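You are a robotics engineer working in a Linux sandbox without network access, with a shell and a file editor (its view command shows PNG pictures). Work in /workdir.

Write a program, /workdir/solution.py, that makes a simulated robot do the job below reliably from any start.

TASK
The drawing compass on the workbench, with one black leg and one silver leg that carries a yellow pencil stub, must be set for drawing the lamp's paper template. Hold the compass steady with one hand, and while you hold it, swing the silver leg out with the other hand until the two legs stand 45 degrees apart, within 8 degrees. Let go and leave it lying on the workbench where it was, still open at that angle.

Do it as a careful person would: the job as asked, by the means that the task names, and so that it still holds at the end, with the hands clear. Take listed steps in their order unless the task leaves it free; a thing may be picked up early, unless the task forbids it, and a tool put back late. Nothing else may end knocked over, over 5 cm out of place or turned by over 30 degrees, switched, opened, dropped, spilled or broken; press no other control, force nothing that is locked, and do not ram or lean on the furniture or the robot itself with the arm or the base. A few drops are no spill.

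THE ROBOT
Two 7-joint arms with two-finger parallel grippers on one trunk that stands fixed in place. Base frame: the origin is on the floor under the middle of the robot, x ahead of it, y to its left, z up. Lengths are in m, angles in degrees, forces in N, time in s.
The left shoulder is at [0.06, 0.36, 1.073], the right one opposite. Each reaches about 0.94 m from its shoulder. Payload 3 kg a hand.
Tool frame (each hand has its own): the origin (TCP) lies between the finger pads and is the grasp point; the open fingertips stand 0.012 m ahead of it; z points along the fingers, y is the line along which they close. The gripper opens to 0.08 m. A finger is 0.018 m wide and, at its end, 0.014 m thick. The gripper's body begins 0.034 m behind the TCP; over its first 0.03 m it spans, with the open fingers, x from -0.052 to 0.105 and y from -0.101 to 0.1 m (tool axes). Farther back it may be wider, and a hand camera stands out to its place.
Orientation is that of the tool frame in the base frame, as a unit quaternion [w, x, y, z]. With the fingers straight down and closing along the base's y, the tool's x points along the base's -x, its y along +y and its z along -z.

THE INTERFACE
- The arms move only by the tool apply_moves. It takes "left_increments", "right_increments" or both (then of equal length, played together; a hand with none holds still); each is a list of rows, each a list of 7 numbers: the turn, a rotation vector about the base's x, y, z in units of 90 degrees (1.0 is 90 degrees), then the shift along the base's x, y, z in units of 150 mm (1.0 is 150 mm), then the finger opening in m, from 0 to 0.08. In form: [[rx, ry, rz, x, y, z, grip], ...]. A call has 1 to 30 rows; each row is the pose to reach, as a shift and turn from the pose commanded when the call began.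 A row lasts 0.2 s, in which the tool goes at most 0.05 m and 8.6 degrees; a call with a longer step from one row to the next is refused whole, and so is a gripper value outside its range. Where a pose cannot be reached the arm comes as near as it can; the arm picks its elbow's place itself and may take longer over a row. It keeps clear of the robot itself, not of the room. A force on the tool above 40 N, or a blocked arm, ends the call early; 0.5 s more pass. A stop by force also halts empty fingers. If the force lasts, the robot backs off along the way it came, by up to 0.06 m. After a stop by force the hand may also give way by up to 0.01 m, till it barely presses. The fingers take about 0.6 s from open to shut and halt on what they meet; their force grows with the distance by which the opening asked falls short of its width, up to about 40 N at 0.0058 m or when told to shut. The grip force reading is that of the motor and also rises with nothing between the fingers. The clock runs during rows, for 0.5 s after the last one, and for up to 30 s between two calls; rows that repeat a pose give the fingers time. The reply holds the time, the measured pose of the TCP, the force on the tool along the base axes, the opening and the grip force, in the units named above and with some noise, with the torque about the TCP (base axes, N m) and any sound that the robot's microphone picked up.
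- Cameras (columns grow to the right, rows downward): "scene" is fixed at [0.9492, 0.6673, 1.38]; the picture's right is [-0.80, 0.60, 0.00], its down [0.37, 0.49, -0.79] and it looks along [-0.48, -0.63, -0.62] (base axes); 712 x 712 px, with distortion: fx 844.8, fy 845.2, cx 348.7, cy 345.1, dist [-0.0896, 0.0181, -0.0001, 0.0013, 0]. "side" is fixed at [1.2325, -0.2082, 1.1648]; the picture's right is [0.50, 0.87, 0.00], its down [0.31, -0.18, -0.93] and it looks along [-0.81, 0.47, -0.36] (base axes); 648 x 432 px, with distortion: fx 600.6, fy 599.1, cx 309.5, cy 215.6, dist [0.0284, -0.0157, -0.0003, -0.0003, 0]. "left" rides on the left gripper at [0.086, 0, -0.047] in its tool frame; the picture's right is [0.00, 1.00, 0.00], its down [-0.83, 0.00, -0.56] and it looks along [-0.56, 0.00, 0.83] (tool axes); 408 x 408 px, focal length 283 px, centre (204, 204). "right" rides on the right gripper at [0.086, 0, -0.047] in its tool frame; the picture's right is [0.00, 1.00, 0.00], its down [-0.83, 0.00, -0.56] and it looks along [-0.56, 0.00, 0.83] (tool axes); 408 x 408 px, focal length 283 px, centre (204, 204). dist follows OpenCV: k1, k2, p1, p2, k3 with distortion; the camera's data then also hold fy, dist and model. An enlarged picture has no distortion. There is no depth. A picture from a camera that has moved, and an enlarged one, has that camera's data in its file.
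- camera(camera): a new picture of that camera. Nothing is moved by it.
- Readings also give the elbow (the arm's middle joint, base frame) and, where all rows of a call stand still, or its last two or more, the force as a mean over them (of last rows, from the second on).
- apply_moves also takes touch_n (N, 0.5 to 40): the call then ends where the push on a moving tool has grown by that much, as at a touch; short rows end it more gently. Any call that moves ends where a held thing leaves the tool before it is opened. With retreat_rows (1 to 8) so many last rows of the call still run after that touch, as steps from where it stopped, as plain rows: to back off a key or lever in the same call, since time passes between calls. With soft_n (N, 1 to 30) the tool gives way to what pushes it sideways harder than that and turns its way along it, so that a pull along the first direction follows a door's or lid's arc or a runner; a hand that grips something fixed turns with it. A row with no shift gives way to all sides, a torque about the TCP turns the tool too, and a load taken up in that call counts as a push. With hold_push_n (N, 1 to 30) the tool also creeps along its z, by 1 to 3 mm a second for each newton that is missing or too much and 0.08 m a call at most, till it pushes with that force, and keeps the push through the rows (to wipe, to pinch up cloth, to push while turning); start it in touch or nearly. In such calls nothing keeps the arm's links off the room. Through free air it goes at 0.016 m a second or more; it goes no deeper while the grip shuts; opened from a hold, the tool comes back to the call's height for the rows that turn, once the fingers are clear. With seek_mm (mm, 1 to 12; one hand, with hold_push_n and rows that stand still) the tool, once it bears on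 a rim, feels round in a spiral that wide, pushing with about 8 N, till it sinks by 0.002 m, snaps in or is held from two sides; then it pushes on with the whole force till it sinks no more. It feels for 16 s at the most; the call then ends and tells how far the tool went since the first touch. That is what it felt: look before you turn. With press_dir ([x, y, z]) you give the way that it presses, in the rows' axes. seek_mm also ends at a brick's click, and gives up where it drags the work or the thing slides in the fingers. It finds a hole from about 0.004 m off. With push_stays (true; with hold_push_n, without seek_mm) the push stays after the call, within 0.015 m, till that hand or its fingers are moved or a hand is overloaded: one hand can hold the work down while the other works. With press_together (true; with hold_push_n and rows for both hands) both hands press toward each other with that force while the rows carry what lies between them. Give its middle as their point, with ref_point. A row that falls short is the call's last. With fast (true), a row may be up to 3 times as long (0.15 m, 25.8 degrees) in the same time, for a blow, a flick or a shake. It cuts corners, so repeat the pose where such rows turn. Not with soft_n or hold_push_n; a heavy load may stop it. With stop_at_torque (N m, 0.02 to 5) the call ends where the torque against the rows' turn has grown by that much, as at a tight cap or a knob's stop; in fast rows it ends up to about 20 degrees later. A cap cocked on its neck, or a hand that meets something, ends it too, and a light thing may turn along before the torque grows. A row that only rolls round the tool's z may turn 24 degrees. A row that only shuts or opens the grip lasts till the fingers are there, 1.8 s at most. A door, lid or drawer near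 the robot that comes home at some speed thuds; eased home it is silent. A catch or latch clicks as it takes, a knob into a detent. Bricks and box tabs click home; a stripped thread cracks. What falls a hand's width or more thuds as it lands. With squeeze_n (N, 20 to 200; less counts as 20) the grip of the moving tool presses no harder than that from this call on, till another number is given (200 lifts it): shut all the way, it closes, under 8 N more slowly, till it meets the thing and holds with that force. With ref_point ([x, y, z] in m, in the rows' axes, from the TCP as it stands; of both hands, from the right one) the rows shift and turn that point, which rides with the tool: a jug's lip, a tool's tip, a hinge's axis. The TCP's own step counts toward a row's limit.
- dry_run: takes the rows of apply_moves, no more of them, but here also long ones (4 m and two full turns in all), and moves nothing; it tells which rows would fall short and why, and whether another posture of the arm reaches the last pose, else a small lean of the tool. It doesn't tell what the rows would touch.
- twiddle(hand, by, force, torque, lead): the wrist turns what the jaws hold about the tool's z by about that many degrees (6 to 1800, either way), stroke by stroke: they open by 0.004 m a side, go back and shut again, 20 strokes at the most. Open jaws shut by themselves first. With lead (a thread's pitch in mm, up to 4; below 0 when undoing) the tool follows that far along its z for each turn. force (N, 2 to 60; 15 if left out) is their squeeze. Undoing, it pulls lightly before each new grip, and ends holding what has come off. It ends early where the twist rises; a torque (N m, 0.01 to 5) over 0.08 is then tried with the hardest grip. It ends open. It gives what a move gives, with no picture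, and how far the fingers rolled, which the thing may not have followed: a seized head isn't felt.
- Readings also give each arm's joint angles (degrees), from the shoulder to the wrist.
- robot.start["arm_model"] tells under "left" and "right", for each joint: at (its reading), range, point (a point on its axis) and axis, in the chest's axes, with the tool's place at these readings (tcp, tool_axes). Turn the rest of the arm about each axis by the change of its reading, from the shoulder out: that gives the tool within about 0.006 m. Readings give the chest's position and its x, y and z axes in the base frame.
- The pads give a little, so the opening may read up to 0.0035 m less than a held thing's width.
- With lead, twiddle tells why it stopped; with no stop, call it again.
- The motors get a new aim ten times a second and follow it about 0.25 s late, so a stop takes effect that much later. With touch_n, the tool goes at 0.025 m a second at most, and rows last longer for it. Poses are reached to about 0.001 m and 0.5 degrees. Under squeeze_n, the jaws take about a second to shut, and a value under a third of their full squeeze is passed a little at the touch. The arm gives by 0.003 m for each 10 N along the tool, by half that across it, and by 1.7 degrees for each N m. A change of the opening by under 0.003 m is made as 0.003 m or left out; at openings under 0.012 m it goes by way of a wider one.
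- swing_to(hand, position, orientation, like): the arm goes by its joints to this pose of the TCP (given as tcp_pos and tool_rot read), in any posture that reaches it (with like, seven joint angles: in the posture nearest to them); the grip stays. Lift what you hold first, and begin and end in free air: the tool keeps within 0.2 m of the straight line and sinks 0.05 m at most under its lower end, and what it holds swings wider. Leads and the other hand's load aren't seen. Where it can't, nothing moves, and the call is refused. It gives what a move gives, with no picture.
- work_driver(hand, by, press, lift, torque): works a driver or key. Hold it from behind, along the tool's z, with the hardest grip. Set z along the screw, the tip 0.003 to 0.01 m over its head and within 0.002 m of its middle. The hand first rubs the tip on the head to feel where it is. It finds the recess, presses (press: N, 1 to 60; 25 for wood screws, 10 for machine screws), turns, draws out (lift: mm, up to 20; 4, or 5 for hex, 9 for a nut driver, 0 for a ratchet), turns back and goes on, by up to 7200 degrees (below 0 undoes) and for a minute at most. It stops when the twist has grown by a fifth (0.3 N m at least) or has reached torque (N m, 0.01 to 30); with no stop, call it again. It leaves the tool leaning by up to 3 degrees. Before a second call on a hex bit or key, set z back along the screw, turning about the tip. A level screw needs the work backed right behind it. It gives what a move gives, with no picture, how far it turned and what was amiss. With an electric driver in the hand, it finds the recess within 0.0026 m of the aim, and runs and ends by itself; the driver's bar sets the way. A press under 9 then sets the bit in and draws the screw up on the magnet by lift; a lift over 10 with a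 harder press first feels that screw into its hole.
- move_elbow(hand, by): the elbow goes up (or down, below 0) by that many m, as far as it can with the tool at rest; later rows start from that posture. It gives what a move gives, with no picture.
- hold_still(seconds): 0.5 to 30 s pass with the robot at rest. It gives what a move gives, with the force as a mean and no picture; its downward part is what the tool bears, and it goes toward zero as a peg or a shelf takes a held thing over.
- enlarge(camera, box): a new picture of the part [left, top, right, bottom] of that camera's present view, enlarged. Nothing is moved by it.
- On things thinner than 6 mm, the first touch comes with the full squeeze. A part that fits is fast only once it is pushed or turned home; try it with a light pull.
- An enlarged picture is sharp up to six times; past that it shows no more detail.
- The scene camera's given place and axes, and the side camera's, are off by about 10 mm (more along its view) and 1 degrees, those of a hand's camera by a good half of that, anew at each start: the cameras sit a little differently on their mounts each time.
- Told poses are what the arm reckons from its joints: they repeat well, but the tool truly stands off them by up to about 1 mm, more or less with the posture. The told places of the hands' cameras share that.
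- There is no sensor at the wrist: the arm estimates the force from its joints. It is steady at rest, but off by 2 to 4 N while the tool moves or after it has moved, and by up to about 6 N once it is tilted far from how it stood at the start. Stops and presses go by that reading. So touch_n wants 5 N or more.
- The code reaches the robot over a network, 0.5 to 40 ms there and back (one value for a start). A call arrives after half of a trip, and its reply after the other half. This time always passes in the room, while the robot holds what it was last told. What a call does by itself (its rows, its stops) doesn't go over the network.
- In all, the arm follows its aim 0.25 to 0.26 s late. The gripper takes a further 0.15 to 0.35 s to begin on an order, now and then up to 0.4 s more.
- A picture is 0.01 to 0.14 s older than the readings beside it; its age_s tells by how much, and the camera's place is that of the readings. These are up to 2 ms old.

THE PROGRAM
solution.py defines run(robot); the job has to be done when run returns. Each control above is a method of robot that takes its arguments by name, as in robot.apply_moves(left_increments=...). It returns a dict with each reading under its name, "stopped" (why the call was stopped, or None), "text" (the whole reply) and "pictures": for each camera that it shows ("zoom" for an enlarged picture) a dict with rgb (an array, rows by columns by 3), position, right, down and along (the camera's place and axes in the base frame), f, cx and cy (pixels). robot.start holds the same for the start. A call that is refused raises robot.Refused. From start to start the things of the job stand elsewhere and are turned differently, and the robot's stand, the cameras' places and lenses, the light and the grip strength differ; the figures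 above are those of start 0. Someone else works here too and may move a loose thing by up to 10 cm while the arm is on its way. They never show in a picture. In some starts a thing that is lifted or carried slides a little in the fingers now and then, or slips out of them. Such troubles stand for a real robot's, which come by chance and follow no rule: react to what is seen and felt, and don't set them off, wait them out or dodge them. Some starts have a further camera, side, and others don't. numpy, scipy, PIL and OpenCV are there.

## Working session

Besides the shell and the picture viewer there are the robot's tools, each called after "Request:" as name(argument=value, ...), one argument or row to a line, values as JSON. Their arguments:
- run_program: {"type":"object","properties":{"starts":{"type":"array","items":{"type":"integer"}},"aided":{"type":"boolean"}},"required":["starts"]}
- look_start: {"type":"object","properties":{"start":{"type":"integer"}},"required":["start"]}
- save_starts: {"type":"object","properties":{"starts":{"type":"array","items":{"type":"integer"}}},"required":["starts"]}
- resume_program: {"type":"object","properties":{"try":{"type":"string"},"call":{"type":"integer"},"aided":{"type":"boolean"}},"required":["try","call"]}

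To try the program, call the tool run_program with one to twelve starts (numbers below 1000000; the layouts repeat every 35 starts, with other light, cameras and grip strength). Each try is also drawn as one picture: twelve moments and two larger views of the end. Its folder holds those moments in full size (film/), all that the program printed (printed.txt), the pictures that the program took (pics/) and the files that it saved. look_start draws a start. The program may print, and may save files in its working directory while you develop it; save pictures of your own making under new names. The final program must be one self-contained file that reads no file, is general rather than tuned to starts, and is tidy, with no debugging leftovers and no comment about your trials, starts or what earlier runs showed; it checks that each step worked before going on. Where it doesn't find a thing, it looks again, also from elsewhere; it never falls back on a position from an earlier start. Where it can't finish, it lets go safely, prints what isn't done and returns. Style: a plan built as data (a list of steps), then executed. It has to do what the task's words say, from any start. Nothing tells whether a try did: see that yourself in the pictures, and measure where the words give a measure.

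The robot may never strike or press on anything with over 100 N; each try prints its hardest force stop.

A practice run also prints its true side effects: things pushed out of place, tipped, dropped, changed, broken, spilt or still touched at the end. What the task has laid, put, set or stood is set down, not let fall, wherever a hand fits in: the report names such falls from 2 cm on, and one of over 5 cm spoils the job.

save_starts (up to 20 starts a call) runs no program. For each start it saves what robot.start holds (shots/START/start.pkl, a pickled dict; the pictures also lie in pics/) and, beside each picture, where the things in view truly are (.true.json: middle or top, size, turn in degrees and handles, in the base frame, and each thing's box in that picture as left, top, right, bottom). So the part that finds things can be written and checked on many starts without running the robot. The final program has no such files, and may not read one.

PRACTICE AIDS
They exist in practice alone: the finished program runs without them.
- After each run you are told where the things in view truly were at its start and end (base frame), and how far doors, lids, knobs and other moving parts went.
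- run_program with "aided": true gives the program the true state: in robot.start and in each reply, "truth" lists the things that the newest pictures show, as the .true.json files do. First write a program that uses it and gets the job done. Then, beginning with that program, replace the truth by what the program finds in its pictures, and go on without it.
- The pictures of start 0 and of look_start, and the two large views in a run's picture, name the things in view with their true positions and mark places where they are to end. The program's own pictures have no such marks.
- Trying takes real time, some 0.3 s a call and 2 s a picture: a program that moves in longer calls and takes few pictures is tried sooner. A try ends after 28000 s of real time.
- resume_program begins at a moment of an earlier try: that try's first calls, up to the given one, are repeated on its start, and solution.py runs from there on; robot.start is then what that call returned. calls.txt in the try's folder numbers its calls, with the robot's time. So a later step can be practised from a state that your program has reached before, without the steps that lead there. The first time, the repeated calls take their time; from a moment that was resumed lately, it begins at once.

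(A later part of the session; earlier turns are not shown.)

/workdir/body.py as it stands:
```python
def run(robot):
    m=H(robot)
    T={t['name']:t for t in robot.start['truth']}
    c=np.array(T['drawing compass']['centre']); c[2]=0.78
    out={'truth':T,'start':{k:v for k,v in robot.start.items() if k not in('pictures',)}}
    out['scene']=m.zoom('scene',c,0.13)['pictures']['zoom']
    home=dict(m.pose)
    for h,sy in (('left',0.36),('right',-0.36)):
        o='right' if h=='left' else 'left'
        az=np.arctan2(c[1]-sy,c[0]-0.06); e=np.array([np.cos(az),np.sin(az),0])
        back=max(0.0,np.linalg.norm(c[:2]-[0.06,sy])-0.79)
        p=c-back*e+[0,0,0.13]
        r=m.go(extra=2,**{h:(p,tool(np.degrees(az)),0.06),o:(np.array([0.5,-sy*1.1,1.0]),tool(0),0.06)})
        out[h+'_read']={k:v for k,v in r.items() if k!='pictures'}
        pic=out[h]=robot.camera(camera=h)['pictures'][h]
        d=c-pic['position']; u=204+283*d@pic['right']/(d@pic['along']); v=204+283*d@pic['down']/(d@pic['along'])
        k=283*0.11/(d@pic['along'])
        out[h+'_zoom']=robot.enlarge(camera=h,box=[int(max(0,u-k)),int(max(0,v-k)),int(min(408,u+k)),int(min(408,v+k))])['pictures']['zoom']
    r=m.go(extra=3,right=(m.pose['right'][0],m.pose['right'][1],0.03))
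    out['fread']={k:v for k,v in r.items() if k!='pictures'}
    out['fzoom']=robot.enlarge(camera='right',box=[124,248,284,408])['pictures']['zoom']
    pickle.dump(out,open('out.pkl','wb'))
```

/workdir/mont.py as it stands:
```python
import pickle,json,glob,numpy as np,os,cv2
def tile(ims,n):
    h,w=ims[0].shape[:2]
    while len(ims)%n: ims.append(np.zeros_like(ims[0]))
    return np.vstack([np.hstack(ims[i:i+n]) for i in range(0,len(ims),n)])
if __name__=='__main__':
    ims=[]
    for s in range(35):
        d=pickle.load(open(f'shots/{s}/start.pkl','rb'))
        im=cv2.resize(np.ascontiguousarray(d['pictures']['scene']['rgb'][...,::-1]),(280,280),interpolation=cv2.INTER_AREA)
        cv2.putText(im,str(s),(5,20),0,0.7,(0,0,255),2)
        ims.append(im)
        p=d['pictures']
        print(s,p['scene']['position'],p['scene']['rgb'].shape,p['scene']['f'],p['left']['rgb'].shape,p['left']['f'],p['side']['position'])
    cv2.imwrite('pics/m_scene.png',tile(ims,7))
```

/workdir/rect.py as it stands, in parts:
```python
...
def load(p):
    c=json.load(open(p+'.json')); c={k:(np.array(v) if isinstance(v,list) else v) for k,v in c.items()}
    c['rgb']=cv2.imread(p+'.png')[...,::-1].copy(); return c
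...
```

View /workdir/pics/z.png

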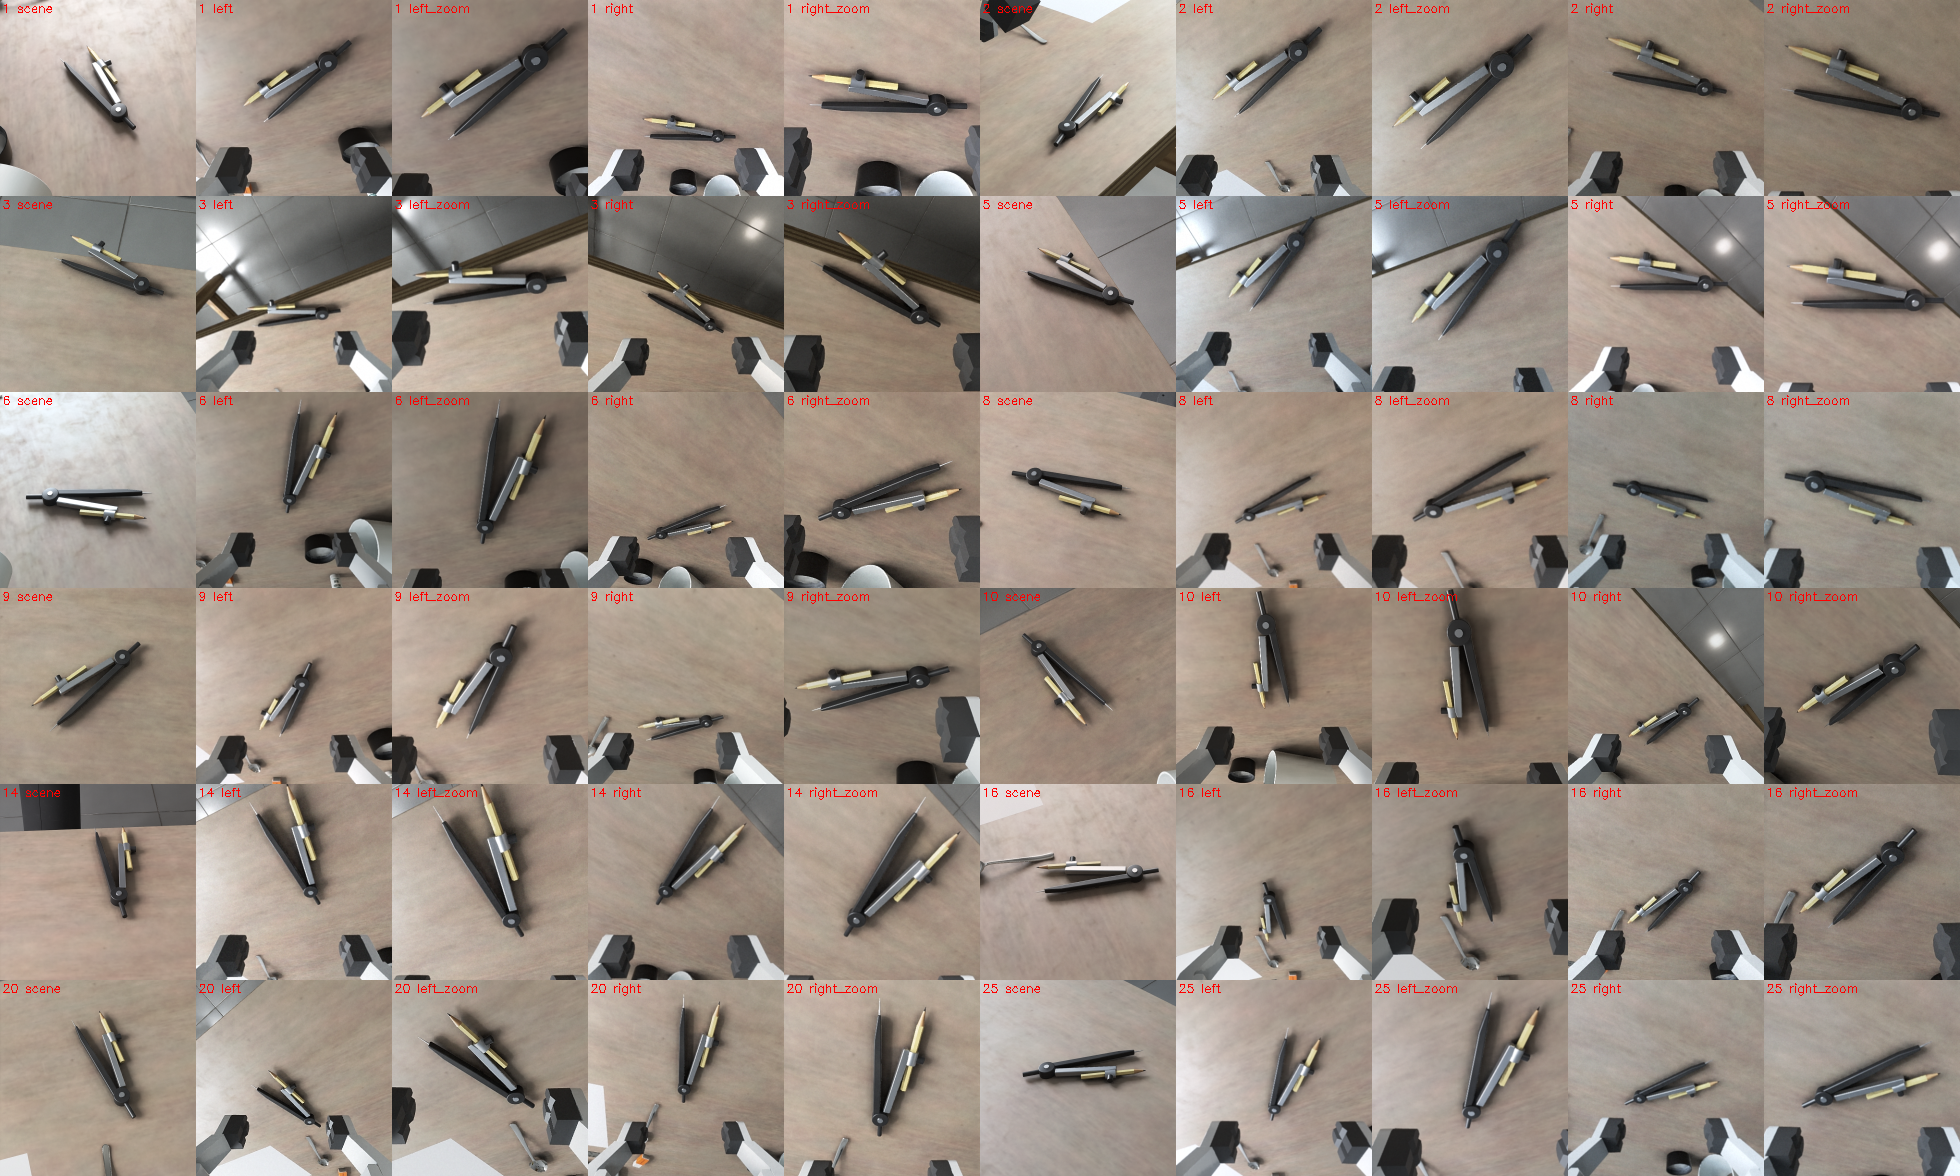

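View /workdir/pics/z2.png

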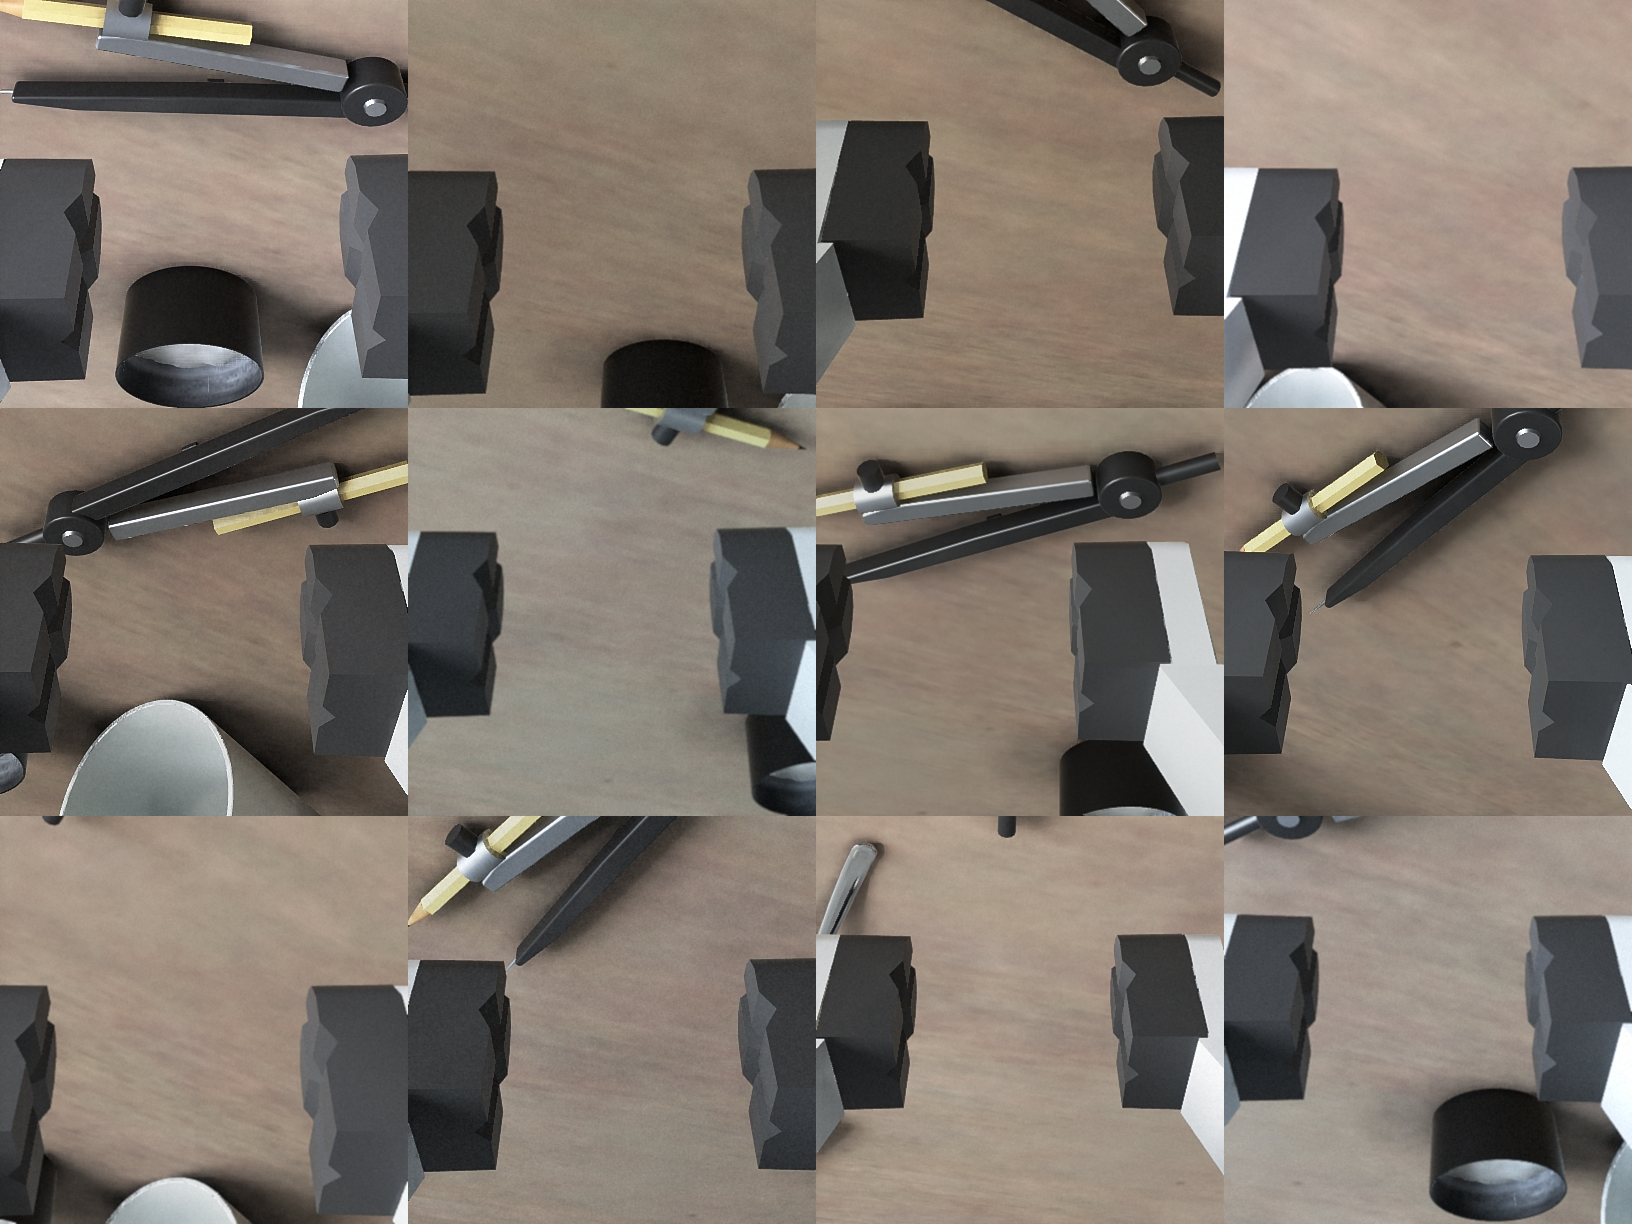

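```bash
cd /workdir; cat > vis.py <<'E'
import numpy as np, cv2
from collections import namedtuple
from scipy.ndimage import map_coordinates
MM=0.001
UP=np.array([0.,0.,1.])
Compass=namedtuple('Compass','x y z yaw angle')
def turn(deg):
    c,s=np.cos(np.radians(deg)),np.sin(np.radians(deg))
    return np.array([[c,-s,0],[s,c,0],[0,0,1.]])
def place(c,pts,moving):
    pts=np.asarray(pts,float)
    m=np.asarray(moving)[...,None]
    return np.where(m,pts@turn(c.yaw-c.angle).T,pts@turn(c.yaw).T)+[c.x,c.y,c.z]
def rod(a,b,r,r2=None,n=12,ph=0):
    a,b=np.array(a,float),np.array(b,float); d=(b-a)/np.linalg.norm(b-a)
    u=np.cross(d,UP) if abs(d[2])<.9 else np.array([1.,0,0]); v=np.cross(d,u)
    t=np.arange(n)*2*np.pi/n+ph; ring=np.outer(np.cos(t),u)+np.outer(np.sin(t),v)
    return np.vstack([a+r*ring,b+(r if r2 is None else r2)*ring])*MM
def slab(poly,z0,z1):
    return np.array([[x,y,z] for x,y in poly for z in (z0,z1)])*MM
DIM=dict(hr=11,hh=12,sl=-35,sr=3,b0=0.3,b1=8,b2=2.5,b3=7.5,b4=2,b5=4,bx=100,be=120,z0=2,z1=10,
         s0=11,s1=93,si=-3,so=-10,si2=-2,so2=-7,p0=46,p1=116,pa=-15.5,pb=-10,pr=3.7,c0=80,c1=94,cr=5.5,kl=14,kr=3.5,kx=87)
def parts(D=DIM):
    globals().update({'_'+k:v for k,v in D.items()})
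    pl=lambda x:(x,_pa+(_pb-_pa)*(x-46)/70,6)
    d=np.array(pl(116))-pl(46); d/=np.linalg.norm(d); o=np.array([d[1],-d[0],0])
    return [('dark',False,rod((0,0,0),(0,0,_hh),_hr,n=24)),
     ('dark',False,rod((_sl,0,6),(-8,0,6),_sr)),
     ('dark',False,slab([(5,_b0),(5,_b1),(_bx,_b3),(_bx,_b2),(_be,_b4),(_be,_b5)],_z0,_z1)),
     ('silver',True,slab([(_s0,_si),(_s0,_so),(_s1,_so2),(_s1,_si2)],_z0,_z1)),
     ('yellow',True,rod(pl(_p0),pl(_p1),_pr)),
     ('hidden',True,rod(pl(_p1),pl(_p1+14),_pr,0.3)),
     ('silver',True,rod(pl(_c0),pl(_c1),_cr)),
     ('dark',True,rod(pl(_kx),pl(_kx)+o*_kl,_kr))]
PARTS=parts()
class View:
    def __init__(s,pic,shift=0):
        s.pos=np.array(pic['position'],float)+shift
        s.axes=np.array([pic['right'],pic['down'],pic['along']],float)
        s.f=np.array([pic['f'],pic.get('fy',pic['f'])]); s.c=np.array([pic['cx'],pic['cy']])-0.5
        s.dist=pic.get('dist')
        rgb=cv2.GaussianBlur(np.asarray(pic['rgb'],np.float32),(0,0),0.8)
        r,g,b=np.moveaxis(rgb,-1,0); t=r+g+b+45
        s.light,s.red,s.yellow=np.log(t),(r-b)/t,(2*g-r-b)/t
        s.size=np.array(t.shape[::-1])
    def project(s,P):
        d=(np.asarray(P)-s.pos)@s.axes.T
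        q=d[...,:2]/np.maximum(d[...,2:],1e-3)
        if s.dist is not None:
            k1,k2,p1,p2,k3=s.dist; x,y=q[...,0],q[...,1]; r=np.minimum(x*x+y*y,1.); g=1+k1*r+k2*r*r+k3*r**3
            q=np.stack([x*g+2*p1*x*y+p2*(r+2*x*x),y*g+p1*(r+2*y*y)+2*p2*x*y],-1)
        return q*s.f+s.c
    def inside(s,uv,rim=2): return np.all((uv>=rim)&(uv<s.size-1-rim),-1)
    def scale(s,P): return s.f[0]/np.linalg.norm(np.asarray(P)-s.pos,axis=-1)
    def plan(s,image,centre,half,cell):
        a=np.arange(-half,half+cell/2,cell); X,Y=np.meshgrid(a,a)
        uv=s.project(np.stack([X,Y,0*X],-1)+centre).astype(np.float32)
        return cv2.remap(image,uv[...,0],uv[...,1],cv2.INTER_LINEAR,borderMode=cv2.BORDER_REPLICATE),s.inside(uv)
def sample(image,uv): return map_coordinates(image,[uv[...,1],uv[...,0]],order=1,mode='nearest')

CELL=0.0025
def stencils():
    out={}
    for name,keep in (('body',lambda k,m:not m),('pencil',lambda k,m:k=='yellow')):
        L=[]
        for a in range(0,360,4):
            im=np.zeros((4*125,4*125),np.uint8)
            for k,m,v in PARTS:
                if keep(k,m):
                    q=(v@turn(a).T)[:,:2]/CELL*4+249.5
                    cv2.fillConvexPoly(im,cv2.convexHull(np.round(q).astype(np.int32)),255)
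            t=cv2.resize(im,(125,125),interpolation=cv2.INTER_AREA).astype(np.float32)
            ring=cv2.dilate(t,np.ones((9,9)))-cv2.dilate(t,np.ones((5,5)))
            L.append(t/t.sum()-0.7*ring/ring.sum())
        out[name]=L
    return out
STENCILS=stencils()
def contrast(image,lo,span):
    q=np.clip((image-lo)/span*255,0,255).astype(np.uint8)
    return (q.astype(np.float32)-cv2.medianBlur(q,27))*span/255
def search(view,centre,half):
    mid=np.array(centre)+6*MM*UP
    light,seen=view.plan(view.light,mid,half,CELL)
    yellow,_=view.plan(view.yellow,mid,half,CELL)
    dark=np.clip(-contrast(light,3.5,3.5)/0.6,0,1)*seen
    yellow=np.clip(contrast(yellow,-0.2,0.5)/0.06,0,1)*seen
    f=lambda im,k:np.maximum(cv2.filter2D(im,-1,k,borderType=cv2.BORDER_CONSTANT),0)
    body=np.array([f(dark,k) for k in STENCILS['body']])
    pen=np.array([f(yellow,k) for k in STENCILS['pencil']])
    best=pen.copy()
    for k in range(1,20): np.maximum(best,np.roll(pen,k,0),out=best)
    score=body*best
    a,i,j=np.unravel_index(score.argmax(),score.shape)
    k=np.argmax([pen[a-k,i,j] for k in range(20)])
    return score[a,i,j],Compass(mid[0]-half+j*CELL,mid[1]-half+i*CELL,centre[2],4.*a,4.*k)
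def outline(view,c,PARTS=None):
    PARTS=PARTS or globals()['PARTS']
    hulls=[]
    for k,m,v in PARTS:
        uv=view.project(place(c,v,m)).astype(np.float32)
        idx=cv2.convexHull(uv,returnPoints=False)[:,0]
        hulls.append((v[idx],uv[idx]))
    rows=[]
    px=view.scale(c[:3])*MM
    for n,((k,m,_),(v,uv)) in enumerate(zip(PARTS,hulls)):
        if k=='hidden': continue
        mid=uv.mean(0)
        for i in range(len(v)):
            e=uv[i]-uv[i-1]; L=np.linalg.norm(e); cnt=int(L/px/2+0.6)
            if not cnt: continue
            nrm=np.array([e[1],-e[0]])/L; nrm*=np.sign(nrm@(uv[i]-mid))
            for t in (np.arange(cnt)+.5)/cnt:
                q=uv[i-1]+t*e+nrm*px*0.7
                if all(j==n or cv2.pointPolygonTest(h[1],(float(q[0]),float(q[1])),True)<-0.6*px for j,h in enumerate(hulls)):
                    rows.append((v[i-1]+t*(v[i]-v[i-1]),m,nrm,k,n))
    return [np.array(x) for x in zip(*rows)]
def edges(profile,steps):
    """strongest rise along each profile: (offset, strength)"""
    g=profile[:,4:]-profile[:,:-4]; t=steps[2:-2]
    k=np.argmax(g*np.exp(-0.5*(t/t[-1])**2),1).clip(1,len(t)-2); i=np.arange(len(k))
    a,b,c=g[i,k-1],g[i,k],g[i,k+1]
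    return t[k]+np.clip(0.5*(a-c)/np.minimum(a-2*b+c,-1e-9),-1,1)*(t[1]-t[0]),b
def measure(view,c,reach,PARTS=None):
    pts,mov,nrm,kind,part=outline(view,c,PARTS)
    P=place(c,pts,mov); uv=view.project(P); px=view.scale(P)*MM
    d=max(0.35,0.6/px.mean()); n=int(reach/d)+3
    steps=np.arange(-n,n+1)*d
    q=uv[:,None]+steps[None,:,None]*(nrm*px[:,None])[:,None]
    L,R,Y=(sample(im,q) for im in (view.light,view.red,view.yellow))
    k=kind[:,None]
    prof=np.where(k=='dark',L/0.15+R/0.06,np.where(k=='yellow',-Y/0.02,R/0.02))
    off,strength=edges(prof,steps)
    seen=view.inside(uv)
    return pts,mov,nrm,kind,part,px,off,np.clip(strength,0,1)*seen,seen
def fit(view,c,z_sigma=0.05,reaches=(7,5,3.5,2.5,1.5,1.2)):
    z0=c.z; unit=np.array([MM,MM,MM,0.5,0.5])
    for reach in reaches:
        pts,mov,nrm,kind,part,px,off,w,seen=measure(view,c,reach)
        f=lambda c:(view.project(place(c,pts,mov))*nrm).sum(1)/px
        J=np.stack([f(Compass(*(np.array(c)+e)))-f(c) for e in np.diag(unit)],1)
        step=np.zeros(5); prior=np.diag([1e-3,1e-3,(MM/z_sigma)**2,1e-3,1e-3])
        for _ in range(6):
            ww=w*np.where(kind=='silver',.4,1)/(1+((off-J@step)/(0.3*reach))**2)
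            step=np.linalg.solve(J.T@(J*ww[:,None])+prior,J.T@(ww*off)+prior@[0,0,(z0-c.z)/MM,0,0])
        c=Compass(*(np.array(c)+step*unit))
    pts,mov,nrm,kind,part,px,off,w,seen=measure(view,c,2.5)
    hit=(np.abs(off)<1)&(w>0.6)
    return c,(hit[~mov].mean(),hit[kind=='yellow'].mean(),seen.mean())
def draw(pic,view,c,PARTS=None,k=2):
    im=cv2.resize(np.ascontiguousarray(pic['rgb'][...,::-1]),None,fx=k,fy=k,interpolation=cv2.INTER_CUBIC)
    pts,mov,nrm,kind,part=outline(view,c,PARTS)
    for u in view.project(place(c,pts,mov)): cv2.circle(im,tuple(int(round(x)) for x in (u+.5)*k-.5),1,(0,0,255),-1)
    return im
E
cat > t1.py <<'E'
import pickle,json,time
from vis import *
def truth(T):
    l=T['compass leg']; return Compass(l['pivot'][0],l['pivot'][1],0.78,T['drawing compass']['yaw'],l['now'])
def err(c,t): return np.round([(c.x-t.x)*1e3,(c.y-t.y)*1e3,(c.z-t.z)*1e3,(c.yaw-t.yaw+180)%360-180,c.angle-t.angle],1)
S=[1,2,3,5,6,8,9,10,14,16,20,25]
if __name__=='__main__':
    from mont import tile
    ims=[]
    for s in S:
        d=pickle.load(open(f'runs/006_start{s}/out.pkl','rb')); t=truth(d['truth'])
        for k in ('scene','left_zoom','right_zoom'):
            v=View(d[k]); t0=time.time(); sc,c=search(v,d['truth']['drawing compass']['centre'][:2]+[0.78],0.15); t1=time.time()
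            c2,q=fit(v,c)
            print(s,k,round(sc,2),err(c,t),err(c2,t),np.round(q,2),round(t1-t0,2),round(time.time()-t1,2))
            if s in (1,6) : ims.append(cv2.resize(draw(d[k],v,c2),(660,660),interpolation=cv2.INTER_AREA))
    cv2.imwrite('pics/z.png',tile(ims,3))
E
python3 t1.py
```

```text
1 scene 0.26 [ 9. -1.  0.  2.  8.] [4.3 2.2 9.9 4.5 4.6] [0.49 0.39 1.  ] 0.32 0.05
1 left_zoom 0.51 [-6.  4.  0.  2.  4.] [-13.1   7.7   9.9   0.9   1.4] [0.91 0.46 1.  ] 0.31 0.05
1 right_zoom 0.62 [-3.5  4.   0.   2.   0. ] [-7.6  1.8  5.8  1.6  1.3] [0.9  0.88 1.  ] 0.31 0.06
2 scene 0.48 [-25.   18.5   0.    1.    0. ] [ -7.    2.  -18.    0.3   1.5] [0.85 0.83 1.  ] 0.33 0.06
2 left_zoom 0.5 [ -0.  -11.5   0.    1.    4. ] [-7.7 -4.7 12.4  0.8  1.1] [0.88 0.58 1.  ] 0.32 0.06
2 right_zoom 0.55 [-5.  1.  0.  5.  4.] [-4.2 -1.3  7.9  0.8  1.4] [0.92 0.58 1.  ] 0.31 0.06
3 scene 0.55 [-31.   5.   0.   3.   0.] [-29.5   3.7  -1.    1.7   0.6] [0.92 0.97 1.  ] 0.32 0.06
3 left_zoom 0.54 [-11.    2.5   0.   -1.    0. ] [  0.7  -0.  -11.4  -0.1   1.8] [0.91 0.61 1.  ] 0.32 0.06
3 right_zoom 0.56 [-8.5  0.   0.   3.   0. ] [-3.  -1.7 -1.6  1.   1.5] [0.92 0.77 1.  ] 0.31 0.06
5 scene 0.32 [ 4.5 -6.   0.   4.   8. ] [ 4.8 -3.1 11.4  0.9  1.3] [0.84 0.84 1.  ] 0.3 0.05
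5 left_zoom 0.49 [-5.5 -1.   0.   4.   4. ] [-3.4  0.2 -5.9  1.9  2.6] [0.61 0.57 1.  ] 0.3 0.05
5 right_zoom 0.52 [-0.5  4.   0.   0.   0. ] [-1.1  5.1  2.2  0.9  1.3] [0.92 0.53 1.  ] 0.3 0.06
6 scene 0.47 [15.5 10.   0.  -5.  -4. ] [ 16.8  -5.7 -17.3  -4.6  -4.6] [0.36 0.96 1.  ] 0.3 0.05
6 left_zoom 0.52 [-2.  5.  0. -1. -4.] [ 0.5  1.  -9.1  0.6  1.5] [0.67 0.63 1.  ] 0.3 0.06
6 right_zoom 0.42 [ 0.5  0.   0.  -1.   0. ] [ 1.7 -0.7 -1.3 -3.5 -2.1] [0.44 0.78 1.  ] 0.29 0.06
8 scene 0.61 [  2.  -11.5   0.    1.    0. ] [  2.2 -10.4   3.8   1.    1.3] [0.64 0.95 1.  ] 0.3 0.06
8 left_zoom 0.49 [-5.5  3.5  0.   1.   0. ] [-3.4  1.  -5.4  0.6  2. ] [0.85 0.64 1.  ] 0.32 0.06
8 right_zoom 0.54 [-0.5  1.   0.   5.   4. ] [ 3.6  1.  -7.7  2.   1.5] [0.89 0.57 1.  ] 0.33 0.06
9 scene 0.35 [  5.  -7.   0. -13. -12.] [  4.7  -4.4   4.4 -16.6 -16.8] [0.43 0.82 1.  ] 0.3 0.05
9 left_zoom 0.37 [ 2.5 -7.   0.   3.   4. ] [ 7.4 -8.1 -2.9  1.   3. ] [0.49 0.5  1.  ] 0.32 0.05
9 right_zoom 0.42 [ 2.5 -9.5  0.  -1.  -4. ] [ 4.2 -7.5 -1.2  1.3  0.9] [0.92 0.4  1.  ] 0.3 0.05
10 scene 0.37 [-21.5  -1.5   0.  -15.  -12. ] [-23.9  -3.3  -1.1 -14.6 -13.5] [0.29 0.84 1.  ] 0.29 0.05
10 left_zoom 0.38 [ -4.    3.5   0.  -15.  -12. ] [ -7.1   1.6   5.8 -13.3 -13.4] [0.36 0.9  0.97] 0.3 0.05
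10 right_zoom 0.46 [ 3.5 -1.5  0.   1.   0. ] [0.4 0.4 1.3 0.2 1.2] [0.85 0.35 1.  ] 0.29 0.05
14 scene 0.5 [-18.5  20.5   0.    0.    0. ] [-25.6  18.4  -7.7   0.    1.5] [0.66 0.95 1.  ] 0.29 0.05
14 left_zoom 0.47 [-1.  3.  0.  0.  0.] [-3.5  0.   5.3  0.1  1.2] [0.75 0.59 1.  ] 0.3 0.06
14 right_zoom 0.43 [-1.   0.5  0.   0.   0. ] [-2.6 -6.8  8.  -1.   0.3] [0.58 0.7  1.  ] 0.29 0.06
16 scene 0.22 [-20.   9.   0. -12. -12.] [-29.  -16.2 -33.6 -13.2 -13.2] [0.27 0.86 1.  ] 0.29 0.05
16 left_zoom 0.38 [ 2.5 11.5  0.   0.   4. ] [ 14.7  -0.3 -14.2   0.5   1.4] [0.74 0.59 1.  ] 0.29 0.04
16 right_zoom 0.38 [5. 4. 0. 0. 4.] [-4.7 -1.7  5.5  0.4  0.9] [0.8  0.26 1.  ] 0.29 0.05
20 scene 0.51 [-15.  12.   0.   2.   0.] [-26.2  13.9 -26.6   0.7   1. ] [0.58 0.85 1.  ] 0.3 0.06
20 left_zoom 0.5 [-15.   2.   0.  -2.  -4.] [ -4.3  -7.2 -12.5   0.9   1.4] [0.87 0.86 1.  ] 0.28 0.06
20 right_zoom 0.52 [ 2.5  2.   0.  -2.  -4. ] [  9.4   4.5 -15.5  -4.3  -4.9] [0.3  0.61 1.  ] 0.29 0.06
25 scene 0.55 [-17.   -8.5   0.   -1.    0. ] [-18.3 -13.   -3.4   1.3   1.7] [0.88 0.93 1.  ] 0.29 0.05
25 left_zoom 0.54 [-4.5 14.   0.  -1.   0. ] [-4.3 13.7  0.9  0.8  1.1] [0.47 0.75 1.  ] 0.29 0.05
25 right_zoom 0.52 [-4.5 -1.   0.  -1.   0. ] [  8.6   5.2 -13.9   0.5  -0.3] [0.66 0.75 1.  ] 0.29 0.06
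```

View /workdir/pics/z.png

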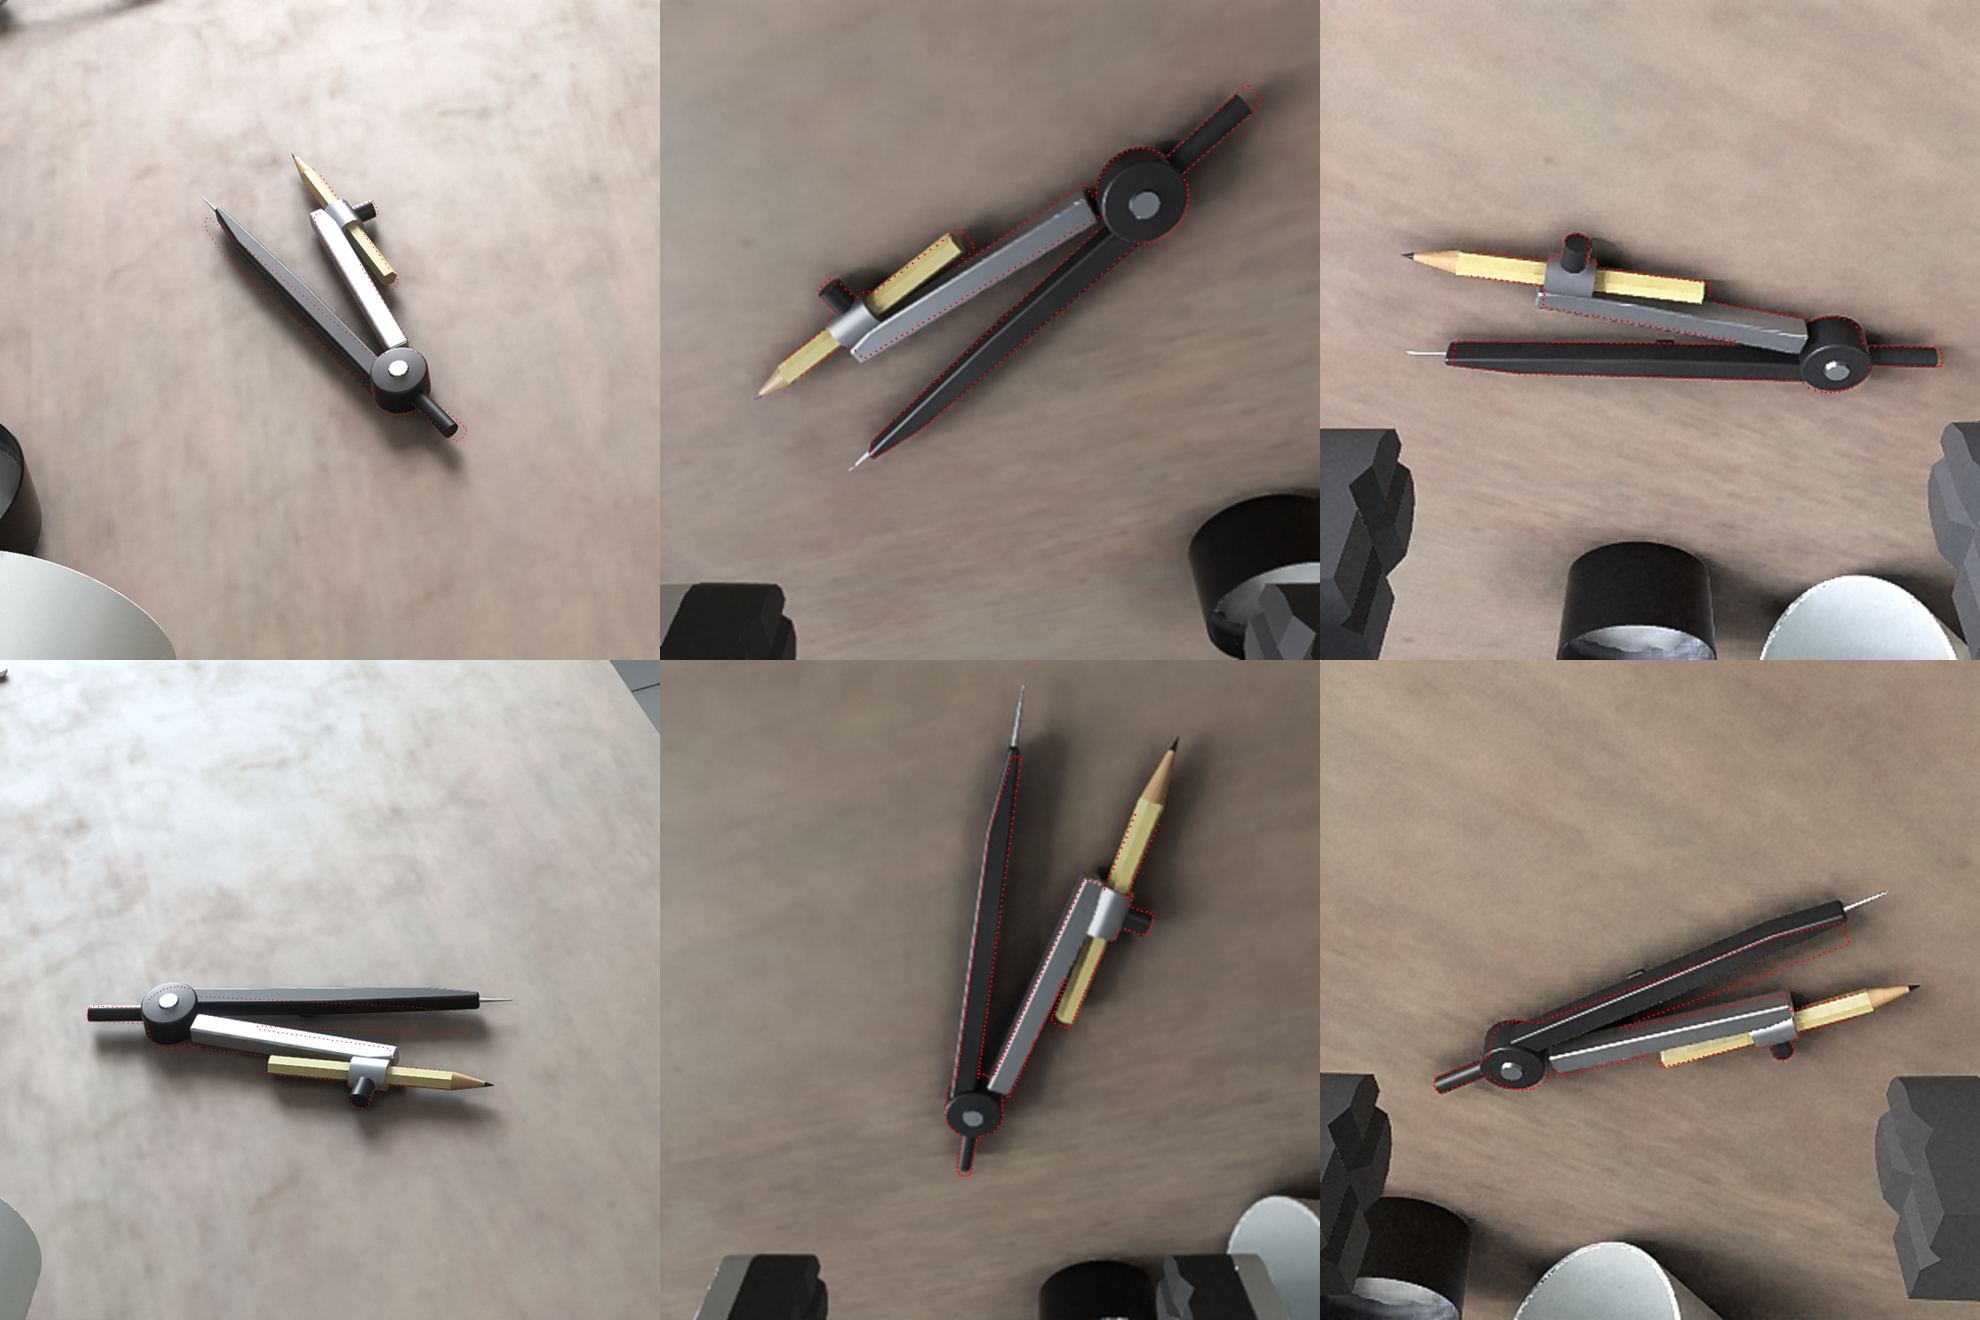

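```bash
cd /workdir; cat > bundle.py <<'E'
import pickle,vis
from vis import *
from t1 import truth,err,S
from scipy.spatial.transform import Rotation as Rot
from scipy.optimize import least_squares
import copy
data=[]
for s in S:
    if s==3: continue
    d=pickle.load(open(f'runs/006_start{s}/out.pkl','rb')); t=truth(d['truth'])
    for k in ('scene','left_zoom','right_zoom'):
        v=View(d[k]); sc,c=search(v,d['truth']['drawing compass']['centre'][:2]+[0.78],0.15)
        L=[fit(v,c._replace(yaw=t.yaw+e,angle=13+e,z=c.z)) for e in (-2,0,2,4)]
        c2,q=max(L,key=lambda x:x[1][0]+x[1][1])
        if abs(c2.angle-13)<2: data.append(dict(v=v,c=c2._replace(angle=12.,yaw=c2.yaw-1),t=t,pic=d[k],tilt=np.zeros(2),name=(s,k)))
print(len(data))
D=dict(DIM); keys=[k for k in D]
def tilted(e,c,tilt):
    v=copy.copy(e['v']); R=Rot.from_rotvec([*np.radians(tilt),0]).as_matrix(); o=np.array(c[:3])
    v.pos=o+R@(v.pos-o); v.axes=v.axes@R.T; return v
for it,reach in enumerate((3,3,2.5,2,2,1.5,1.5,1.2,1.2,1.2)):
    P=parts(D); A=np.zeros((len(keys)+6*len(data),)*2); b=np.zeros(len(A)); tot=[]
    Pk=[parts({**D,k:D[k]+0.05}) for k in keys]
    for n,e in enumerate(data):
        v=tilted(e,e['c'],e['tilt']); c=e['c']
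        pts,mov,nrm,kind,part,px,off,w,seen=measure(v,c,reach,P)
        # barycentric link of each point to its part's vertices
        W=[]
        for p,j in zip(pts,part):
            V=P[j][2]; a=V[:,None]; d=V[None]-a; L=(d*d).sum(-1)+1e-18; t=((p-a)*d).sum(-1)/L
            r=np.linalg.norm(a+t[...,None]*d-p,axis=-1)+(t<0)+(t>1); i,k=np.unravel_index(r.argmin(),r.shape); W.append((j,i,k,t[i,k]))
        f=lambda c,pts,v:(v.project(place(c,pts,mov))*nrm).sum(1)/px
        f0=f(c,pts,v); J=np.zeros((len(pts),len(A)))
        for m,Q in enumerate(Pk):
            J[:,m]=(f(c,np.array([Q[j][2][i]*(1-t)+Q[j][2][k]*t for j,i,k,t in W]),v)-f0)/0.05
        o=len(keys)+6*n
        for m,u in enumerate((MM,MM,MM,1)):
            cc=np.array(c); cc[m]+=u*.1; J[:,o+m]=(f(Compass(*cc),pts,v)-f0)*10
        for m in range(2): J[:,o+4+m]=(f(c,pts,tilted(e,c,e['tilt']+np.eye(2)[m]*.1))-f0)*10
        ww=w/(1+(off/(0.3*reach))**2)/0.5**2
        A+=J.T@(J*ww[:,None]); b+=J.T@(ww*off); tot+=list(np.abs(off[w>.6]))
        er=err(c,e['t']); dist=np.linalg.norm(v.pos-c[:3])
        for m,r,sg in ((2,er[2],7 if dist<.4 else 15),(3,er[3],.5),(4,e['tilt'][0],.7),(5,e['tilt'][1],.7)):
            A[o+m,o+m]+=1/sg**2; b[o+m]-=r/sg**2
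    for m,k in enumerate(keys): A[m,m]+=1
    x=np.linalg.solve(A,b)
    for m,k in enumerate(keys): D[k]+=x[m]
    for n,e in enumerate(data):
        o=len(keys)+6*n; e['c']=Compass(*(np.array(e['c'])+[*x[o:o+3]*MM,x[o+3],0])); e['tilt']=e['tilt']+x[o+4:o+6]
    print(it,np.median(tot),np.mean(np.array(tot)<.5))
print({k:round(float(v),2) for k,v in D.items()})
E=np.array([err(e['c'],e['t']) for e in data]); print(E.mean(0),E.std(0),np.array([e['tilt'] for e in data]).std(0))
from mont import tile
cv2.imwrite('pics/z.png',tile([cv2.resize(draw(e['pic'],tilted(e,e['c'],e['tilt']),e['c'],parts(D)),(816,816),interpolation=cv2.INTER_AREA) for e in data if e['name'] in((1,'left_zoom'),(2,'right_zoom'),(6,'left_zoom'),(6,'right_zoom'))],2))
E
python3 bundle.py
```

```text
31
0 0.957215468585491 0.2497948657836127
1 0.38723242264240976 0.5902942572377788
2 0.30525345057249065 0.6403540246382011
3 0.2684314817190171 0.6789227742252828
4 0.24762605726718911 0.6999876130310912
5 0.22780673578381538 0.7278353119474614
6 0.21326876431703562 0.7456618112729576
7 0.20064996331930166 0.7709353259469209
8 0.1932485088706017 0.774330587023687
9 0.18789572864770893 0.7804027885360186
{'hr': 10.55, 'hh': 11.58, 'sl': -31.61, 'sr': 2.89, 'b0': 0.43, 'b1': 8.8, 'b2': 2.67, 'b3': 8.81, 'b4': 3.95, 'b5': 5.82, 'bx': 98.57, 'be': 120.64, 'z0': 2.71, 'z1': 9.88, 's0': 12.53, 's1': 93.83, 'si': -0.93, 'so': -9.03, 'si2': -1.23, 'so2': -9.88, 'p0': 47.72, 'p1': 115.16, 'pa': -16.44, 'pb': -10.4, 'pr': 3.94, 'c0': 79.44, 'c1': 93.26, 'cr': 5.79, 'kl': 12.81, 'kr': 3.65, 'kx': 85.76}
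[-3.99032258  1.16774194  1.61612903 -0.00645161  0.        ] [9.70757452 7.41260422 9.6802125  0.47852966 0.        ] [0.80630846 0.64990346]
```

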